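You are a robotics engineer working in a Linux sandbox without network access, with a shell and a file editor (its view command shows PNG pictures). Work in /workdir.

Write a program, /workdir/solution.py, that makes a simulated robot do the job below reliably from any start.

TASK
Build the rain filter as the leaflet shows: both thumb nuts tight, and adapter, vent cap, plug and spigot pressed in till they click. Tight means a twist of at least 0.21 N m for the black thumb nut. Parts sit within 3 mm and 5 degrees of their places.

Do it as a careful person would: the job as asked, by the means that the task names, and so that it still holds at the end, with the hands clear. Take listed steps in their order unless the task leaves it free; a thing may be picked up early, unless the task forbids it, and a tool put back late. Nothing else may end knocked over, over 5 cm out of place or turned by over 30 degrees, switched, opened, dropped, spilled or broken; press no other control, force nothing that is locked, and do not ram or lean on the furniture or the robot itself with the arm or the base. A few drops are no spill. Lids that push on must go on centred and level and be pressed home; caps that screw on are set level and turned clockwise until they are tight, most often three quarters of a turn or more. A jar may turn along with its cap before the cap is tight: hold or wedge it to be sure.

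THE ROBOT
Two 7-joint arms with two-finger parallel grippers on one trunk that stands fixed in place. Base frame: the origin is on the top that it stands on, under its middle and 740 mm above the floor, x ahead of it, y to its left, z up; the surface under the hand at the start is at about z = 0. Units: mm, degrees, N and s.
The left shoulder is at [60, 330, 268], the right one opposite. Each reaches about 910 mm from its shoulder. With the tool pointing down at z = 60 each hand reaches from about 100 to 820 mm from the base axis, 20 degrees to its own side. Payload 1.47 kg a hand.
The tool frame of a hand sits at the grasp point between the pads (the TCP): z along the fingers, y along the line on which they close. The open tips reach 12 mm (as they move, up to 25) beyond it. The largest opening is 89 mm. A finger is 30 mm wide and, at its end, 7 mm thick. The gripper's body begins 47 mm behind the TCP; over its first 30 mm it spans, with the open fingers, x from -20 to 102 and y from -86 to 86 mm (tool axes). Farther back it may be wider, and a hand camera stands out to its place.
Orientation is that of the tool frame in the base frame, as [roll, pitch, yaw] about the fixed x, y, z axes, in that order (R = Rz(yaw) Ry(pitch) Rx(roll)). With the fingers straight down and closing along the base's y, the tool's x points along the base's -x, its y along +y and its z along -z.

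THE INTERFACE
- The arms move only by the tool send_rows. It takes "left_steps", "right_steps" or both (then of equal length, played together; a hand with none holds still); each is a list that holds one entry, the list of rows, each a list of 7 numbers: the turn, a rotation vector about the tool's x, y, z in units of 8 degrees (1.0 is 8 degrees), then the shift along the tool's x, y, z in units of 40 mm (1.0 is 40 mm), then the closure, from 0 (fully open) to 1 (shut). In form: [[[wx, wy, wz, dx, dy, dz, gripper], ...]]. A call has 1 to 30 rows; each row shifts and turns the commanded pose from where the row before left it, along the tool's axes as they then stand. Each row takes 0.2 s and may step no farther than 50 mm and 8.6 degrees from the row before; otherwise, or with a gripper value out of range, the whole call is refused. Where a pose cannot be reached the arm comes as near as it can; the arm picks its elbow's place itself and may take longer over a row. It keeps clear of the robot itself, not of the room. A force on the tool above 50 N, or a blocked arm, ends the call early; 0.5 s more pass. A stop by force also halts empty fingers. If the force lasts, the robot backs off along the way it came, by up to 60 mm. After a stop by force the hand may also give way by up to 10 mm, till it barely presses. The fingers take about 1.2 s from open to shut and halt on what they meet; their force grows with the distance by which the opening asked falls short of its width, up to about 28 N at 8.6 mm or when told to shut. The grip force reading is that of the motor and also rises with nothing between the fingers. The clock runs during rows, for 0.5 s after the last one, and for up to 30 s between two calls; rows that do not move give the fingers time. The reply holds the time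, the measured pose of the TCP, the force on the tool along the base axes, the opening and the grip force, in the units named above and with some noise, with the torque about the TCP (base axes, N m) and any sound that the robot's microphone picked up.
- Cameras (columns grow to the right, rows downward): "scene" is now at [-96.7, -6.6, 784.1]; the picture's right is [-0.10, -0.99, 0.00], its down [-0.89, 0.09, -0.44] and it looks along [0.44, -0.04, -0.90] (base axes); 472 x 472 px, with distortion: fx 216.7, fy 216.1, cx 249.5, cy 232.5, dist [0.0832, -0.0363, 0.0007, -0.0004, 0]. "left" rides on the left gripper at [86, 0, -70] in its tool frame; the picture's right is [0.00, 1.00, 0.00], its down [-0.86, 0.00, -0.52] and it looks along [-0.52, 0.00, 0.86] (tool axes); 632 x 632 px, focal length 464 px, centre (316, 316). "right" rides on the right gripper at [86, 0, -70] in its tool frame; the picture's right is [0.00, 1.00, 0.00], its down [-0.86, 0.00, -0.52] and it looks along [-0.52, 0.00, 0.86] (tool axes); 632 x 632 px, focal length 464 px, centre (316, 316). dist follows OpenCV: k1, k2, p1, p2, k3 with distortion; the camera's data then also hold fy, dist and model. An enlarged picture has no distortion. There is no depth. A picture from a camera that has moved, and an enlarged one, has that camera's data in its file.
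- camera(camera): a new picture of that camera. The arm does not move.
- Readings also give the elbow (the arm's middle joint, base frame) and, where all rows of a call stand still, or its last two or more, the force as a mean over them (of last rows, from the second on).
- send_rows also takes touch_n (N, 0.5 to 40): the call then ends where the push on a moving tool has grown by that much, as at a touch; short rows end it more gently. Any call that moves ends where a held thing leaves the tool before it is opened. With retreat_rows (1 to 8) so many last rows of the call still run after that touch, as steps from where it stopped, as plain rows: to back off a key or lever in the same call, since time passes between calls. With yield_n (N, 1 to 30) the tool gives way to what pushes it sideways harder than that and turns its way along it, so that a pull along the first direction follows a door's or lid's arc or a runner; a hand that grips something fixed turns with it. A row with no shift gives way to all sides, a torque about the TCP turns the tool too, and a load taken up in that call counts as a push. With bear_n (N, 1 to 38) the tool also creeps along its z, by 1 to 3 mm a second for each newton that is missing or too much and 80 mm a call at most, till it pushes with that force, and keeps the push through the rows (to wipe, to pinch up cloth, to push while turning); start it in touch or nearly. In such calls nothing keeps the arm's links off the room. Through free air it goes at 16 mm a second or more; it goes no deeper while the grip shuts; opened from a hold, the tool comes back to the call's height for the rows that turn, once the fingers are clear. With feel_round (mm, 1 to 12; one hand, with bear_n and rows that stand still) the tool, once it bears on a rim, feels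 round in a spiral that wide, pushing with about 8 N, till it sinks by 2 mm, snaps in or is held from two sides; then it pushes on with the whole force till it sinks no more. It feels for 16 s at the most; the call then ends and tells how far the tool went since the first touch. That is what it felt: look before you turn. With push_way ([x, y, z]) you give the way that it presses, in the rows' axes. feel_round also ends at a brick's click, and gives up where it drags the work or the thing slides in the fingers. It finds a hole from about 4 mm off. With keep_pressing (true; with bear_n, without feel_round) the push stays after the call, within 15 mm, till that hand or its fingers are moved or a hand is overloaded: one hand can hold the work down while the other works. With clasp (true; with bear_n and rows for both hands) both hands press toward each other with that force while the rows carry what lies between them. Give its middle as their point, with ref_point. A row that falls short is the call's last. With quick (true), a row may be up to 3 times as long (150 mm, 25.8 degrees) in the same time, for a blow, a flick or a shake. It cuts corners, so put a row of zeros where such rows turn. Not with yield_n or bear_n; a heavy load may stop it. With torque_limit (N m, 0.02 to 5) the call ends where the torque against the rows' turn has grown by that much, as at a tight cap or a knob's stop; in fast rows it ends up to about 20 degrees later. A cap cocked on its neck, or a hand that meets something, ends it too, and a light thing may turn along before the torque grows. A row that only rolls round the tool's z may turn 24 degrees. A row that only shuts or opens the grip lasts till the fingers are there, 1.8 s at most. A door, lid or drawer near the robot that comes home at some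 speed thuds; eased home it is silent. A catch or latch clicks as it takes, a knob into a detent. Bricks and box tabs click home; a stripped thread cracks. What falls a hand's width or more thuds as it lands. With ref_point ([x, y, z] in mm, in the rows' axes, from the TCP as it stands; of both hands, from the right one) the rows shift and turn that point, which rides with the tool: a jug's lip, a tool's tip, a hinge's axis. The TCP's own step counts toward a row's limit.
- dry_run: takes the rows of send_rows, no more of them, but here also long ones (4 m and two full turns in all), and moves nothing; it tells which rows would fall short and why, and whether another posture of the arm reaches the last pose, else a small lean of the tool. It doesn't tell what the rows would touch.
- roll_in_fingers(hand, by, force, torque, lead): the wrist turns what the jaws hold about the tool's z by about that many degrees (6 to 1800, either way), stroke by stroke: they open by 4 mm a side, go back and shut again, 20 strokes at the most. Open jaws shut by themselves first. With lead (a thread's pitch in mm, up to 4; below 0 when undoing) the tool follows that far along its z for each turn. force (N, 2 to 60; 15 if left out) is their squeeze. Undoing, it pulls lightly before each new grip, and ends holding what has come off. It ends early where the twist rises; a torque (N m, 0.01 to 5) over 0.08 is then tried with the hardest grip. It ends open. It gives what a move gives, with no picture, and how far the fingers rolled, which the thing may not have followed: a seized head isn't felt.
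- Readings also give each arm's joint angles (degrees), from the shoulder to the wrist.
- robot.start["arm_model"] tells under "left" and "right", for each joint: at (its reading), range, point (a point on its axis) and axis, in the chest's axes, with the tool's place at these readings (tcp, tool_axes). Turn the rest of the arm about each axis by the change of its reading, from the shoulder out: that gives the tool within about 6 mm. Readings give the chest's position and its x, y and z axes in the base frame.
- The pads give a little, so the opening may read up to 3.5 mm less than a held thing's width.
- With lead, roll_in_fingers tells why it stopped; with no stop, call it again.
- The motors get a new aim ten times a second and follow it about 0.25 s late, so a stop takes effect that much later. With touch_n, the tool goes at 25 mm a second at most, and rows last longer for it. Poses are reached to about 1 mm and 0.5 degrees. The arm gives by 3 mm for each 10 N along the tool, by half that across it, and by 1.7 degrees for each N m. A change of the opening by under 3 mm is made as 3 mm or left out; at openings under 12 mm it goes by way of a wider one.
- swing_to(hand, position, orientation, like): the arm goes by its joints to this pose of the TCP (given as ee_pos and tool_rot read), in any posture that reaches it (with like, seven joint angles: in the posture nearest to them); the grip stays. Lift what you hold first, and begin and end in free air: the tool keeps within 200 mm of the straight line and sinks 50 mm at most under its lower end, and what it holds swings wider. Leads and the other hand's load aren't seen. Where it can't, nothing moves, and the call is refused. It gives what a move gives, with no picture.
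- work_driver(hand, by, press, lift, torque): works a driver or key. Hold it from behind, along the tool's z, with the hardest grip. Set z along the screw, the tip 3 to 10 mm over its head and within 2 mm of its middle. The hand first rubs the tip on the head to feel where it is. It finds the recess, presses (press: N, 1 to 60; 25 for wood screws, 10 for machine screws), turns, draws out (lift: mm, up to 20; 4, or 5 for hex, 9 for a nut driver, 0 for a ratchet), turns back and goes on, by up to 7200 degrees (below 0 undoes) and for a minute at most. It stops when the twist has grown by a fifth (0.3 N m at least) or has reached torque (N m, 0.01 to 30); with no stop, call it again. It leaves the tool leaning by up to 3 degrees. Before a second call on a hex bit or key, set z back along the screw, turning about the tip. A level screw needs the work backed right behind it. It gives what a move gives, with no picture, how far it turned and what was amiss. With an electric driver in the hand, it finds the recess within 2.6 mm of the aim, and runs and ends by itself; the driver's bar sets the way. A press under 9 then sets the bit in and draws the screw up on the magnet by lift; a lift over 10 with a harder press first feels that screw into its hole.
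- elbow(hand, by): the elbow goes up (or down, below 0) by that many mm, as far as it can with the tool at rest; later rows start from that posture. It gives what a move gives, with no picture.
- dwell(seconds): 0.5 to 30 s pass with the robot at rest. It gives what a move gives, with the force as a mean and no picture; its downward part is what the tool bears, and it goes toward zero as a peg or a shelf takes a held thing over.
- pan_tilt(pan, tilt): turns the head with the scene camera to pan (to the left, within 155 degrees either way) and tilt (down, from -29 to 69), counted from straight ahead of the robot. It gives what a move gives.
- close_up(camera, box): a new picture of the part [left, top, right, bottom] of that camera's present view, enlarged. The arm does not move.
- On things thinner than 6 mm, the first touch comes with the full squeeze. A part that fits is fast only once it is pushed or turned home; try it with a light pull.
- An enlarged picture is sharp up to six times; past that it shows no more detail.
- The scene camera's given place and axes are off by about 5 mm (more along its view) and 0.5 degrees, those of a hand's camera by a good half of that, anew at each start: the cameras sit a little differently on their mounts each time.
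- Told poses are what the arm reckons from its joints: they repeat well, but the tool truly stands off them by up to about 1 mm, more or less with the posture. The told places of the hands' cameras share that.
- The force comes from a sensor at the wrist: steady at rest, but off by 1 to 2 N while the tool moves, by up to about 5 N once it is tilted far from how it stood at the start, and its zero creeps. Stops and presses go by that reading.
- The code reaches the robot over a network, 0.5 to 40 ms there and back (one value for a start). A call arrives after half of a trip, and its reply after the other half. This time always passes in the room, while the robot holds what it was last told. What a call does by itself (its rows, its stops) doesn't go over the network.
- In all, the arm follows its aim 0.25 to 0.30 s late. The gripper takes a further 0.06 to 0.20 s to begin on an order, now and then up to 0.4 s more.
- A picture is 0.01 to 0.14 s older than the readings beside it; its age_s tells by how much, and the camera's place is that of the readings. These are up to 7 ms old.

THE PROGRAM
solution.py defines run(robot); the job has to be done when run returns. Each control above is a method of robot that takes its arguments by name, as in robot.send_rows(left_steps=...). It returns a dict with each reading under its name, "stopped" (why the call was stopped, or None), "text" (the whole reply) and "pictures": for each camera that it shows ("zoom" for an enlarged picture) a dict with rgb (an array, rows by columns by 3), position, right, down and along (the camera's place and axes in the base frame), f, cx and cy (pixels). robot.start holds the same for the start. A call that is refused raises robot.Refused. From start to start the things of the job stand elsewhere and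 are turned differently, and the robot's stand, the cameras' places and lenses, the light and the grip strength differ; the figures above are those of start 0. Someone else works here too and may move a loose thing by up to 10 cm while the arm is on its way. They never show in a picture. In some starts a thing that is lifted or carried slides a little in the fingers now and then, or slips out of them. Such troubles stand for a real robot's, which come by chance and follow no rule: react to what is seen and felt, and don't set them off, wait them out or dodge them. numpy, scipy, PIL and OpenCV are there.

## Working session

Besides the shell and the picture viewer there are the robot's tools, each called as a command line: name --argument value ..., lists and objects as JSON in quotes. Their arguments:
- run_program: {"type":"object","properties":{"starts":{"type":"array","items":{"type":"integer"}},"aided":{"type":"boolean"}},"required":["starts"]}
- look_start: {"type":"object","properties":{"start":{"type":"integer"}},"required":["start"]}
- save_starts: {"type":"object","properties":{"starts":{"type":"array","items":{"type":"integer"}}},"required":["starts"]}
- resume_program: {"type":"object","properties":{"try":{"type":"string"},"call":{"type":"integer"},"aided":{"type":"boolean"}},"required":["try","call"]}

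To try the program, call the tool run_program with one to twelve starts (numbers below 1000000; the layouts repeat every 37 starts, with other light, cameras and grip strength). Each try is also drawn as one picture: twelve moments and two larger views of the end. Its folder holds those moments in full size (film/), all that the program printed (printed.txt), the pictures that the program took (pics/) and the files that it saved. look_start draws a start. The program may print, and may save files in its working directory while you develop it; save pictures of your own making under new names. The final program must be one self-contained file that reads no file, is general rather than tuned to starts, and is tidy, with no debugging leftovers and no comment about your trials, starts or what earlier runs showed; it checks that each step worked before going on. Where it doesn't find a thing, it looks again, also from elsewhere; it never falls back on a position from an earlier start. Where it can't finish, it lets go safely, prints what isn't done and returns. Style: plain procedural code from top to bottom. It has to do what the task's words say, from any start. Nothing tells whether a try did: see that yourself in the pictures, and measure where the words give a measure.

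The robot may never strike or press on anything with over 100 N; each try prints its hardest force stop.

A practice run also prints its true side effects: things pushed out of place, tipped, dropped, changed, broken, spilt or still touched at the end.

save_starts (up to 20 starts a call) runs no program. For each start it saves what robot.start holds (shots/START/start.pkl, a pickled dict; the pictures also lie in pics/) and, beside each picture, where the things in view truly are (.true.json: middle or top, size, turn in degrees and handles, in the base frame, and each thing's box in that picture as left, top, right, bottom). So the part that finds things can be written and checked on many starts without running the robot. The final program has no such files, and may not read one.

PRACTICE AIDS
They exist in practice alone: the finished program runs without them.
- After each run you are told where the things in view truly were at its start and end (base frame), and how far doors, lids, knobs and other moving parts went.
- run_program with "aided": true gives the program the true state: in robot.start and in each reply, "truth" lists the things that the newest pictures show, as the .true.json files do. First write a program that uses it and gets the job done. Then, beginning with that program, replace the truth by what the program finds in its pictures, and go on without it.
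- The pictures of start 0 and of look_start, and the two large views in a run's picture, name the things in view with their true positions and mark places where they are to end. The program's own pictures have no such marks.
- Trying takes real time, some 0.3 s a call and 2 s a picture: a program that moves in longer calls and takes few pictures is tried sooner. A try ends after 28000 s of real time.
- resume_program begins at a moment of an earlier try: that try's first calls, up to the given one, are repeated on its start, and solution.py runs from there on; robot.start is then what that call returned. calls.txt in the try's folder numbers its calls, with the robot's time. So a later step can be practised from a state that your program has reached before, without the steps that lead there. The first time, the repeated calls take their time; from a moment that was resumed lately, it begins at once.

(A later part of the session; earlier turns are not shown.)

View /workdir/v/a.png

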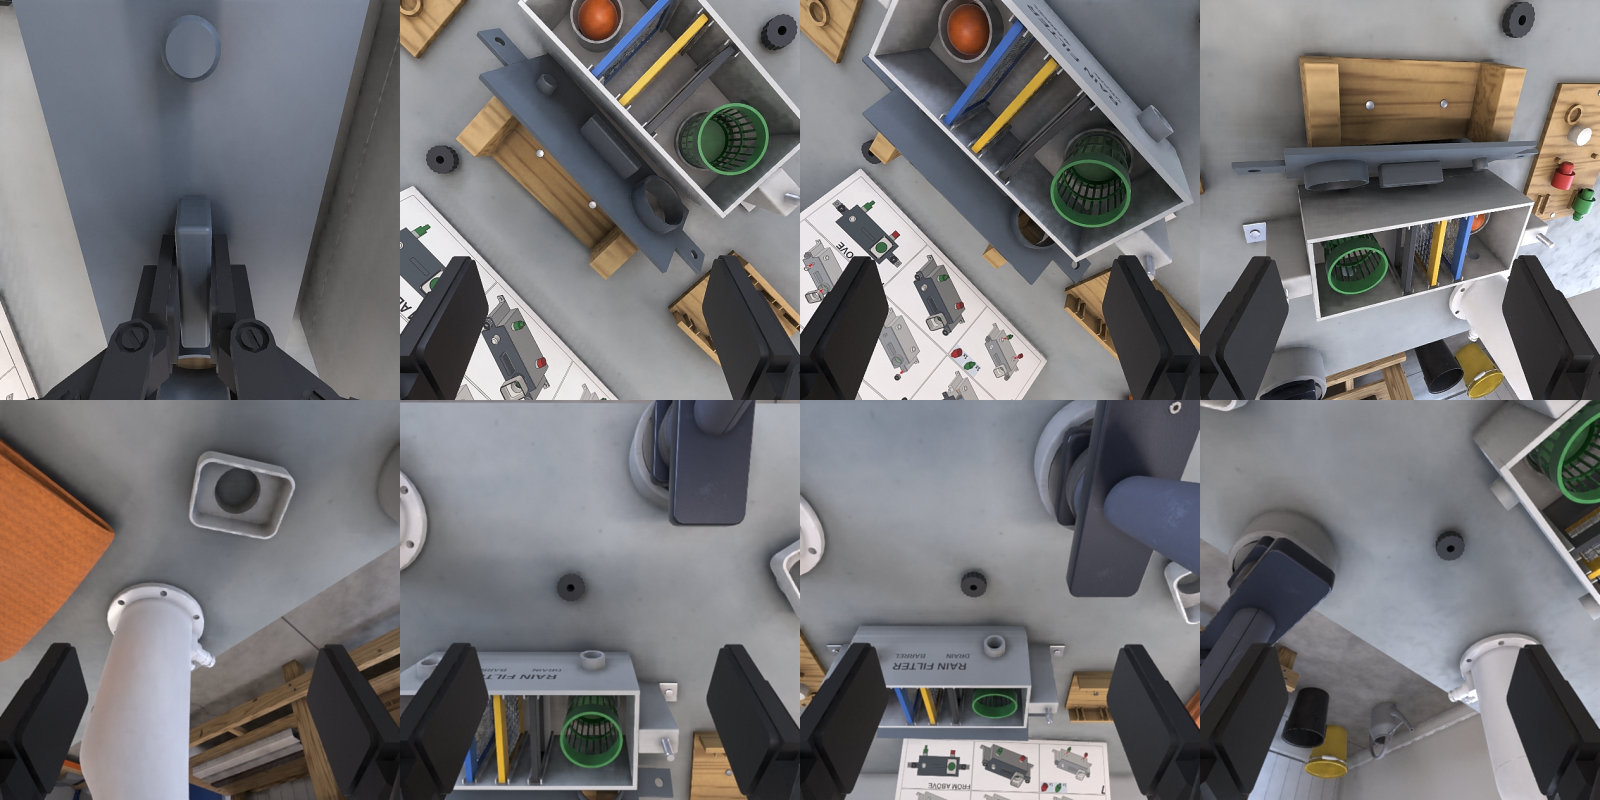

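```bash
cd /workdir && ls src dev | head -150 && wc -l src/*.py && cat src/i_steps.py
```

```text
dev:
_resume.py
ba.py
ba1.py
ba1_ctool.pkl
ba1_tool.pkl
ba2.pkl
ba2.py
base0.py
both.sh
build.sh
cal0.pkl
cal0l.pkl
calib0.py
calls.py
data.py
dbg.sh
debug.py
drops.py
equiv.py
exp1.py
exp2.py
exp3.py
exp_drop.py
exp_drop2.py
exp_lid.py
geo.py
holdstats.py
keep
lib.py
logger.py
mkresume.py
mont.py
mounts.pkl
old10.py
old_finding.py
only.py
plan_all.py
probe.py
probe_b.pkl
probe_rows.pkl
scores.py
slips.py
states.py
sub.py
surv.py
t1.py
t10.py
t11.py
t12.py
t13.py
t2.py
t20.py
t21.py
t22.py
t23.py
t24.py
t25.py
t26.py
t27.py
t28.py
t29.py
t3.py
t30.py
t31.py
t32.py
t33.py
t34.py
t35.py
t36.py
t37.py
t38.py
t39.py
t4.py
t40.py
t41.py
t42.py
t43.py
t44.py
t45.py
t46.py
t47.py
t48.py
t48b.py
t49.py
t5.py
t50.py
t51.py
t52.py
t53.py
t54.py
t55.py
t56.py
t57.py
t58.py
t59.py
t6.py
t60.py
t61.py
t62.py
t63.py
t64.py
t65.py
t66.py
t7.py
t70.py
t71.py
t72.py
t73.py
t74.py
t8.py
t9.py
truth.py
why.py
x1.py
x2.py

src:
a_geometry.py
b_shapes.py
c_arm.py
d_moves.py
e_grips.py
f_fitting.py
g_finding.py
h_looking.py
i_steps.py
  209 src/a_geometry.py
  127 src/b_shapes.py
  104 src/c_arm.py
  272 src/d_moves.py
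  189 src/e_grips.py
  133 src/f_fitting.py
  304 src/g_finding.py
  110 src/h_looking.py
  518 src/i_steps.py
 1966 total


# ---------------------------------------------------------------- taking and placing a part

BALL_DROP, STANDOFF = 19.0, 7.0
PUT_TRIES = 4


def seat_of(job, name):
    """The goal at which a part is let go in its place, with the play by which it may stay short of it. The ball
    drops the last bit into its ring."""
    depth, lead = SEATS[name][2:]
    pose, play = place_of(job, name) @ shift(z=BALL_DROP * (name == "ball")), max(3.5, depth / 5)
    return SimpleNamespace(pose=pose, way=-pose[:3, 2], depth=depth, lead=lead, play=1.8 if name in NUTS else play,
                           seat=True)


def resting_goal(name, pose):
    return SimpleNamespace(pose=pose, way=-UP, depth=25, lead=55, play=10 if name in SLOTS else 32, seat=False)


def change(name, before, after):
    """How far a part's middle has moved between two poses, and by how many degrees it has turned."""
    return (np.linalg.norm(carry(after, MIDDLES[name]) - carry(before, MIDDLES[name])),
            np.linalg.norm(turn_of(inverse(before) @ after)) * (name != "ball"))


def approach(job, option):
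    """Bring a hand, opened as far as needed, to where it hovers before a pose."""
    work_with(job, option.hand)
    if width(job, option.hand) > option.opening + 3:
        set_grip(job, option.opening)
    job.tried = option.pose
    travel(job, option.backed)
    job.way_back = option.pose @ shift(z=-HOVER)
    set_grip(job, option.opening)


def withdraw(job):
    """Back the hand straight out of its work."""
    job.way_back = tool(job, job.working) @ shift(z=-HOVER)
    glide(job, job.way_back)


def forget(job, name, place):
    job.places.pop(name, None)
    job.last_seen[name] = place


def doubt(job, name):
    """Give up the place at which a part seemed to be."""
    job.misses[name].append(job.places[name][:3, 3])
    forget(job, name, job.places[name][:3, 3])


def check_place(job, name, pictures):
    """Look again at a part that is about to be taken; it has to be about where it was."""
    before = job.places[name]
    if not best_pictures(job, name, pictures, before):
        return
    if not find_part(job, name, pictures):
        job.places[name] = before
        doubt(job, name)
        raise Trouble("it is not where it was")
    moved, turned = change(name, before, job.places[name])
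    if moved > 5 or turned > 8:
        raise Trouble("it lies otherwise than it seemed to")


def holding(job):
    return abs(width(job, job.working) - job.held.span) < 3.5


def take(job, name, plan):
    """Pick a part up."""
    hand, grip, pictures = plan.take.hand, plan.grip, []
    approach(job, plan.take)
    job.places[name] = plan.take.pose @ inverse(grip.pose)
    for back in (HOVER, 25):
        glide(job, job.places[name] @ grip.pose @ shift(z=-back), 0.7)
        pictures.append(look(job))
        check_place(job, name, pictures)
    aim = job.places[name] @ grip.pose
    glide(job, aim @ shift(z=-25), 0.4)
    if feel_toward(job, aim) > 3.5:
        raise Trouble("the fingers met something on the way to it")
    set_grip(job, grip.span - 9)
    if abs(width(job, hand) - grip.span) > 3.5:
        set_grip(job, plan.take.opening)
        job.misses[name].append(job.places[name][:3, 3])
        raise Trouble("the fingers did not close on it")
    at = tool(job, hand)
    centred = at @ frame((inverse(at) @ aim)[:3, 3] * (1, 0, 1)) @ inverse(grip.pose)
    ahead = unit(np.cross(at[:3, 1], UP))
    axes = np.transpose([ahead, at[:3, 1], np.cross(ahead, at[:3, 1])])
    pose, score = match(job, name, [look(job)], centred, (1.5, 0.1, 0.3, 0.1, 1.5, 0.1), axes)
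    pose = pose if score > LIKELY else centred
    job.held = SimpleNamespace(name=name, span=grip.span, pose=inverse(at) @ pose, home=pose, tries=0)
    forget(job, name, at[:3, 3])
    lift(job)


def lift(job):
    """Lift the held part straight up, or on a slant where something overhangs it."""
    at, things = tool(job, job.working), room(job, without=ZONES)[len(BENCH):]
    points = carry(at, load_points(job, 4))
    ways = LIFT * UP + np.vstack([(0, 0, 0), spins(8)[:, :3, 0] * 12])
    free = [clearance(things, points + np.linspace(way / 10, way, 10)[:, None], enough=4).sum() for way in ways]
    job.way_back = frame(ways[np.argmax(free) if max(free) > free[0] + 2 else 0]) @ at
    glide(job, job.way_back)


def check_hold(job, picture):
    """See whether the held part has slid down or swung in the fingers, and note where it now sits; tell whether
    the picture shows that. The spigot can also skew about the ridge of its barb."""
    held, at = job.held, tool(job, job.working)
    if not holding(job):
        raise Trouble("it has left the fingers")
    before, pad = at @ held.pose, at @ shift(z=tip_reach(held.span) - 8)
    down = -unit(UP - at[2, 1] * at[:3, 1])
    aside, skew = (1.2, 4) if held.span == BARB else (0.25, 0.15)
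    pose, score = match(job, held.name, [picture], before, (0.2, aside, 0.2, skew, 0.3, skew), at[:3, :3])
    for doubt, slides, leans in ((0.7, (0, 3, 6, 9, 12, 15), (0,)), (SURE, (-3, 3, 9), both_ways(6, 12, 20))):
        for slide, lean in product(slides, leans) if score < doubt else []:
            start = frame(down * slide) @ pad @ turn(y=lean) @ inverse(pad) @ before
            slid, slid_score = match(job, held.name, [picture], start, (1, aside, 1, skew, 2, skew), at[:3, :3])
            if slid_score - 0.08 > max(score, LIKELY):
                pose, score = slid, slid_score - 0.08
    pose = pose if score > LIKELY else before
    held.pose = inverse(at) @ pose
    moved, turned = change(held.name, before, pose)
    if moved > 3 or turned > 4:
        raise Trouble("it has slid in the fingers")
    return score > 0.18


def check_housing(job, picture):
    """Fit the housing, with all that is in it, to a close picture. Their noted places follow by a part of the
    difference; give the rest, which holds for the hand that took the picture."""
    names, housing = ["housing", *job.seated], job.places["housing"]
    near = frame(picture.eye[:3, 3] + picture.eye[:3, 2] * 150)
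    shape = [solid for name in names for solid in placed(SHAPES[name], inverse(near) @ job.places[name])]
    pose, share = fit([(picture, shape, hiders(job, picture, *names))], near, (0.8, 0.8, 0.25, 0.05, 0.05, 0.15), 12)
    difference = pose @ inverse(near) if share > 0.25 else frame()
    off = inverse(housing) @ difference @ housing
    followed = housing @ shift(*off[:2, 3] / 4) @ turn(z=turn_of(off)[2] / 4) @ inverse(housing)
    job.places.update({name: followed @ job.places[name] for name in names})
    return difference @ inverse(followed)


def insert(job, goal, end):
    """Move the held part slowly to where it rests, with the tool at end; where it meets a rim, feel for the way in."""
    name = job.held.name
    for side in (0, 1.2, -1.2, 2.4, -2.4, 3.6, -3.6) if name in SLOTS else ():
        aside = frame(goal.pose[:3, 0] * side) @ end
        glide(job, frame(-goal.way * (goal.depth + STANDOFF)) @ aside, 0.5)
        if feel_toward(job, frame(-goal.way * (goal.depth - 10)) @ aside, 3.0, 1.8) < 2:
            end = aside
            break
    beyond = 0 if name == "ball" and goal.seat else 4
    short = feel_toward(job, frame(goal.way * beyond) @ end) - beyond
    if short > goal.play and goal.seat and name not in SLOTS and holding(job):
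        send(job, [STILL] * 3, bear_n=8, feel_round=3, push_way=(tool(job, job.working)[:3, :3].T @ goal.way).tolist())
        short = (end - tool(job, job.working))[:3, 3] @ goal.way
    return short < goal.play


def put(job, goal):
    """Bring the held part to a goal, push it home there if it can click, and let go."""
    held, hand = job.held, job.working
    held.tries += 1
    option = plan_put(job, hand, held.name, held_grip(job), goal)
    if not option:
        held.tries += PUT_TRIES
        raise Trouble("this grip does not suit its place")
    place, job.tried = option.pose @ held.pose, option.pose
    spin = inverse(goal.pose) @ place
    travel(job, option.lifted)

    def tool_at(back):
        return backing(place, goal.way, back, option.slant) @ place @ inverse(held.pose)

    job.way_back = tool_at(goal.lead)
    for back in (goal.lead, goal.depth + STANDOFF):
        glide(job, tool_at(back), 0.7)
        picture = look(job)
        if not check_hold(job, picture) and goal.seat:
            held.tries += PUT_TRIES
            raise Trouble("it does not show in the fingers as it should")
        if goal.seat:
            place = check_housing(job, picture) @ seat_of(job, held.name).pose @ spin
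    glide(job, tool_at(goal.depth + STANDOFF), 0.4)
    unloaded = force_at_rest(job)
    for back in (12, 8, 5, 2) if option.slant else ():
        if feel_toward(job, tool_at(back), 10.0, 2.0) > 2.5:
            raise Trouble("it does not go in")
    arrived, pushed = insert(job, goal, tool_at(0)), goal.seat and held.name in PRESSES
    if arrived and pushed:
        push_home(job, goal.way, unloaded, 8.0 if held.name == "spigot" else 4.0)
    ease(job, unloaded - goal.way * 3 * pushed)
    if holding(job) and not (job.clicked and pushed or arrived and not (pushed and held.name == "spigot")):
        raise Trouble("it does not go in")
    set_grip(job, option.opening)
    job.held, job.places[held.name] = None, place_of(job, held.name) @ spin if goal.seat else place
    job.seated += [held.name] if goal.seat else []
    withdraw(job)


def held_grip(job):
    return SimpleNamespace(pose=inverse(job.held.pose), span=job.held.span)


def as_it_is(name, pose, rise=0.0):
    """Ways for a part to rest on the bench, or hang just over it, tipped as it is at a pose."""
    return [shift(z=rise) @ rest for rest in resting(name, frame(axes=pose[:3, :3]), 6)]


def free_places(job, name, ways):
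    """Goals on the bench near the housing, with room round them, where a part can be set down in these ways."""
    spots = carry(job.places["housing"], [(x, y, 0) for x in range(-160, 241, 20) for y in range(-400, 361, 20)])
    things = room(job, without=[name])[len(BENCH):]
    spots = spots[distance(things, spots + 10 * UP) > np.ptp(SKINS[name], axis=0).max() / 2 + 35]
    chosen = []
    for spot in sorted(spots, key=lambda spot: np.linalg.norm(spot - (330, 0, 0))):
        if all(np.linalg.norm(spot - earlier) > 90 for earlier in chosen):
            chosen.append(spot)
    return [resting_goal(name, frame(spot) @ rest) for spot in chosen[:4]
            for rests in ways for rest in rests[::max(len(rests) // 5, 1)]]


def plan_fetch(job, name):
    """The next move that gets a part toward its seat: which part to take and how, and where to set it down if not
    in the seat; or None. It may first have to lie better, or a neighbour may have to go."""
    seat = seat_of(job, name)
    if plan := plan_move(job, name, takes_of(job, name, job.places[name]), seat):
        return name, plan, None
    takes = list(takes_of(job, name, job.places[name]))
    goals = free_places(job, name, RESTS[name]) if takes else []
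    suiting = [grip for grip in GRIPS[name] if any(plan_put(job, hand, name, grip, seat) for hand in HANDS)]
    for goal in goals:
        onward = plan_move(job, name, takes_of(job, name, goal.pose, suiting), seat)
        if onward and (plan := plan_move(job, name, takes, goal)):
            return name, plan, goal
    gaps = {near: clearance(placed(SHAPES[near], job.places[near]), carry(job.places[name], SKINS[name]), enough=50)
            for near in SEATS if near in job.places and near not in (name, "lid", *job.seated)}
    for near in sorted((near for near in gaps if gaps[near] < 50), key=gaps.get):
        its_takes = list(takes_of(job, near, job.places[near]))
        for goal in free_places(job, near, [as_it_is(near, job.places[near])]):
            if plan := plan_move(job, near, its_takes, goal):
                return near, plan, goal
    for goal in job.chance.permutation(goals):
        if plan := plan_move(job, name, takes, goal):
            return name, plan, goal
    return None


def drag(job, name):
    """Draw a part a little way toward more room, with the shut fingers on top of it."""
    points, things = carry(job.places[name], SKINS[name]), room(job, without=[name])[len(BENCH):]
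    ways = spins(12)[:, :3, 0] * 40
    crowding = [np.exp(-distance(things, [points + way / 2, points + way]) / 10).mean() for way in ways]
    way = job.chance.choice(ways[np.argsort(crowding)[:3]])
    top = points[points[:, 2] > points[:, 2].max() - 3].mean(0)
    try:
        option, grip = plan_reach(job, name, frame(top), DRAGS, (0.0,), way)
        approach(job, option)
        glide(job, option.pose)
        feel_toward(job, shift(z=-15) @ option.pose)
        at = tool(job, job.working)
        send(job, rows_to(at, frame(way) @ at, 4.0), bear_n=6, yield_n=12, push_way=(-at[2, :3]).tolist())
        withdraw(job)
    finally:
        forget(job, name, top + way / 2)


def fell_into_seat(job, name):
    """Tell whether a part is found lying in its seat, and note it if so."""
    seat = place_of(job, name)
    moved, turned = min((change(name, job.places[name], seat @ spin) for spin in SYMMETRY[name]), key=sum)
    if moved < 3 and turned < 9:
        job.places[name] = seat
        job.seated.append(name)
    return name in job.seated


def fetch(job, name):
    """Get a part into a hand, in a grip that suits its seat."""
    for attempt in range(4):
        if name not in job.places:
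            search(job, name)
            if name != "lid" and fell_into_seat(job, name):
                return
        if not (move := plan_fetch(job, name)):
            drag(job, name)
            continue
        part, plan, better_place = move
        take(job, part, plan)
        if not better_place:
            return
        put(job, better_place)
    raise Trouble("no grip suits its place")


def set_down(job):
    """Put the held part back where it was, unless that is on the housing, or on a free place of the bench."""
    name, pose = job.held.name, tool(job, job.working) @ job.held.pose
    ways = RESTS[name], [as_it_is(name, pose)], [as_it_is(name, pose, 15)]
    goals = [goal for each in ways for goal in free_places(job, name, each)]
    if clearance(placed(HOUSING, job.places["housing"]), carry(job.held.home, SKINS[name])) > 3:
        goals.insert(0, resting_goal(name, job.held.home))
    for goal in goals:
        if plan_put(job, job.working, name, held_grip(job), goal):
            return put(job, goal)
    raise Trouble("there is no place to set it down")


def check_seat(job, name):
    """See that a part sits in its seat; in doubt, look from other sides too."""
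    spot = job.places[name][:3, 3]
    for bearing in (None, 180, 60):
        for picture in [look(job)] if bearing is None else view(job, spot, 260, tilt=20, bearing=bearing):
            off = check_housing(job, picture)
            seat = off @ job.places[name]
            pose, score = match(job, name, [picture], seat, (1, 1, 1, 1, 1, 1))
            moved, turned = change(name, seat, pose)
            if score > (SURE if name == "lid" else 0.25) and moved < 2.5 and turned < 4:
                job.places[name] = inverse(off) @ (pose if name == "lid" else seat)
                return
    job.seated.remove(name)
    forget(job, name, spot)
    raise Trouble("it does not sit in its place")


# ---------------------------------------------------------------- pressing and screwing

def hover_over(job, name, option, grip):
    """Bring a hand close before a seated part, corrected by a picture; give the tool's pose for the grip."""
    job.places[name] = option.pose @ inverse(grip.pose)
    approach(job, option)
    glide(job, job.places[name] @ grip.pose @ shift(z=-30), 0.7)
    ready = check_housing(job, look(job)) @ job.places[name] @ grip.pose
    glide(job, ready @ shift(z=-30), 0.4)
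    if feel_toward(job, ready) > 2:
        raise Trouble("the fingers met something on the way to it")
    return ready


def press(job, name):
    """Press a part home with the finger tips, till it clicks."""
    way = seat_of(job, name).way
    ready = hover_over(job, name, *plan_reach(job, name, job.places[name], PRESSES[name], (0.0,), -3 * way))
    unloaded = force_at_rest(job)
    feel_toward(job, frame(way * 9) @ ready)
    push_home(job, way, unloaded, 5.0)
    ease(job, unloaded)
    glide(job, ready)
    withdraw(job)
    if not job.clicked:
        raise Trouble("it did not click")


NUT_GRIP, NUT_FREE, TIGHT = 20.0, 38.0, 0.26


def roll_rows(angle, down=0.0, step=23.9):
    count = int(abs(angle) / step) + 1
    return [[0, 0, angle / count, 0, 0, down / count]] * count


def roll_range(job, option):
    """The widest range of clockwise wrist angles through which the hand can roll freely at an option."""
    arm, rolls = job.arms[option.hand], np.arange(-120, 121, 10)
    angles = np.c_[np.tile(option.angles[:6], (len(rolls), 1)), rolls * arm["clockwise"]]
    obstacles = room(job, without=NUTS) + arm_shape(job, other(option.hand), PARKED)
    hand_room = clearance(obstacles, carry_each(tool_poses(arm, angles), BODY_POINTS))
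    free = np.minimum(link_room(arm, angles, obstacles), hand_room) > 5
    runs = ndimage.label(free)[0]
    if not free.any():
        raise Trouble("the hand has no room to turn it")
    widest = rolls[runs == np.bincount(runs[free]).argmax()]
    return widest[0], widest[-1]


def screw(job, name):
    """Run a thumb nut down its stud, stroke by stroke, and tighten it."""
    grips = grips_at(10, NUT_WIDTH, (0,), (4,))
    option, grip = plan_reach(job, name, job.places[name], grips, (NUT_FREE - NUT_WIDTH,), 10 * UP)
    hand, (first, last) = option.hand, roll_range(job, option)
    hover_over(job, name, option, grip)
    lowest = (seat_of(job, name).pose @ shift(z=-NUT_TRAVEL) @ grip.pose)[2, 3]

    def wrist():
        return posture(job, hand)[6] * job.arms[hand]["clockwise"]

    def regrip(opening):
        if send(job, [[*STILL, NUT_FREE]] + roll_rows(first - wrist()) + [STILL, [*STILL, opening]]):
            raise Trouble("the hand was stopped: " + job.now["stopped"])

    turned = 0.0
    while turned < 360 * (NUT_TRAVEL / NUT_PITCH + 3):
        regrip(NUT_GRIP)
        begin = wrist()
        down = min((last - begin) / 360 * NUT_PITCH, max(tool(job, hand)[2, 3] - lowest, 0))
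        stopped = send(job, [[0, 0, 0, 0, 0, 0.8]] + roll_rows(last - begin, down), torque_limit=0.15)
        turned += wrist() - begin
        if stopped and turned > 360 * (NUT_TRAVEL / NUT_PITCH - 1.5):
            break
        send(job, [[0, 0, 0, 0, 0, -0.8, NUT_FREE]])
    firm = 0
    for attempt in range(4):
        regrip(0)
        twists = []
        while wrist() < last - 12 and sum(twist > TIGHT for twist in twists) < 4 and len(twists) < 14:
            send(job, roll_rows(8, step=3))
            twists.append(job.now[hand + "_ft_torque"][2])
        firm += max(twists, default=0) > TIGHT
        if firm == 2:
            break
    set_grip(job, NUT_FREE)
    withdraw(job)
    job.places[name] = job.places[name] @ shift(z=lowest - (job.places[name] @ grip.pose)[2, 3])
    if not firm:
        raise Trouble("it did not get tight")


# ---------------------------------------------------------------- the job

def recover(job):
    """After trouble, note a part that has left the fingers and bring the hand back to free air."""
    hand = job.working
    job.failures += [job.tried] if job.tried is not None else []
    job.tried = None
    try:
        if job.held and not holding(job):
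            forget(job, job.held.name, tool(job, hand)[:3, 3])
            job.held = None
            send(job, [STILL] * 5)
        if not job.held and job.now[hand + "_grasp_force"] > 10 and width(job, hand) > 3:
            set_grip(job, width(job, hand) + 8)
        if job.way_back is not None:
            glide(job, job.way_back)
    except Trouble as trouble:
        print("backing off:", trouble)


def mount(job, name):
    """Put one part in its place and make it fast, trying again after trouble."""
    job.clicked = False
    for attempt in range(14):
        try:
            if name not in job.seated:
                if job.held and (job.held.name != name or job.held.tries >= PUT_TRIES):
                    set_down(job)
                if not job.held:
                    fetch(job, name)
                if job.held:
                    put(job, seat_of(job, name))
            if name in PRESSES and job.clicked:
                return
            check_seat(job, name)
            if name in PRESSES:
                press(job, name)
            if name in NUTS:
                screw(job, name)
                check_seat(job, name)
            return
        except Trouble as trouble:
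            print(f"{name}: {trouble}")
            recover(job)
            if attempt % 4 == 3 and name in job.places and name not in job.seated:
                doubt(job, name)
    raise Trouble(f"the {name} could not be fitted")


def let_go(job):
    """End with empty hands, clear of the filter."""
    for attempt in range(8):
        try:
            if job.held:
                set_down(job)
            for hand in (job.working, other(job.working)):
                park(job, hand)
            return
        except Trouble as trouble:
            print("clearing the hands:", trouble)
            recover(job)


def new_job(robot):
    """All that is known as the work goes on."""
    start = robot.start
    return SimpleNamespace(
        robot=robot, now=start, chance=np.random.default_rng(0),
        arms={hand: describe_arm(start, hand) for hand in HANDS},
        mounts={hand: inverse(read_pose(start, hand)) @ camera_pose(start["pictures"][hand]) for hand in HANDS},
        calibrated=set(),                       # the hands whose camera's mount has been corrected
        working="right",                        # the hand at work; the other one is parked
        openings=dict.fromkeys(HANDS, OPEN),    # as last asked
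        trails={hand: [] for hand in HANDS},    # postures that the arms have come through
        way_back=None,                          # the pose in free air to which the working hand can back off
        tried=None, failures=[],                # the tool's pose of the present try, and those of failed ones
        places={},                              # the poses of all things that stand about
        last_seen={},                           # where parts were taken or lost
        misses={name: [] for name in SEATS},    # where parts seemed to be, but were not
        held=None, seated=[], clicked=False)


def run(robot):
    job, to_do = new_job(robot), list(SEATS)
    try:
        survey(job)
        while to_do:
            mount(job, to_do[0])
            to_do.pop(0)
    except Trouble as trouble:
        print("giving up:", trouble)
    let_go(job)
    print("not done: " + ", ".join(to_do) if to_do else "the rain filter is built")
```

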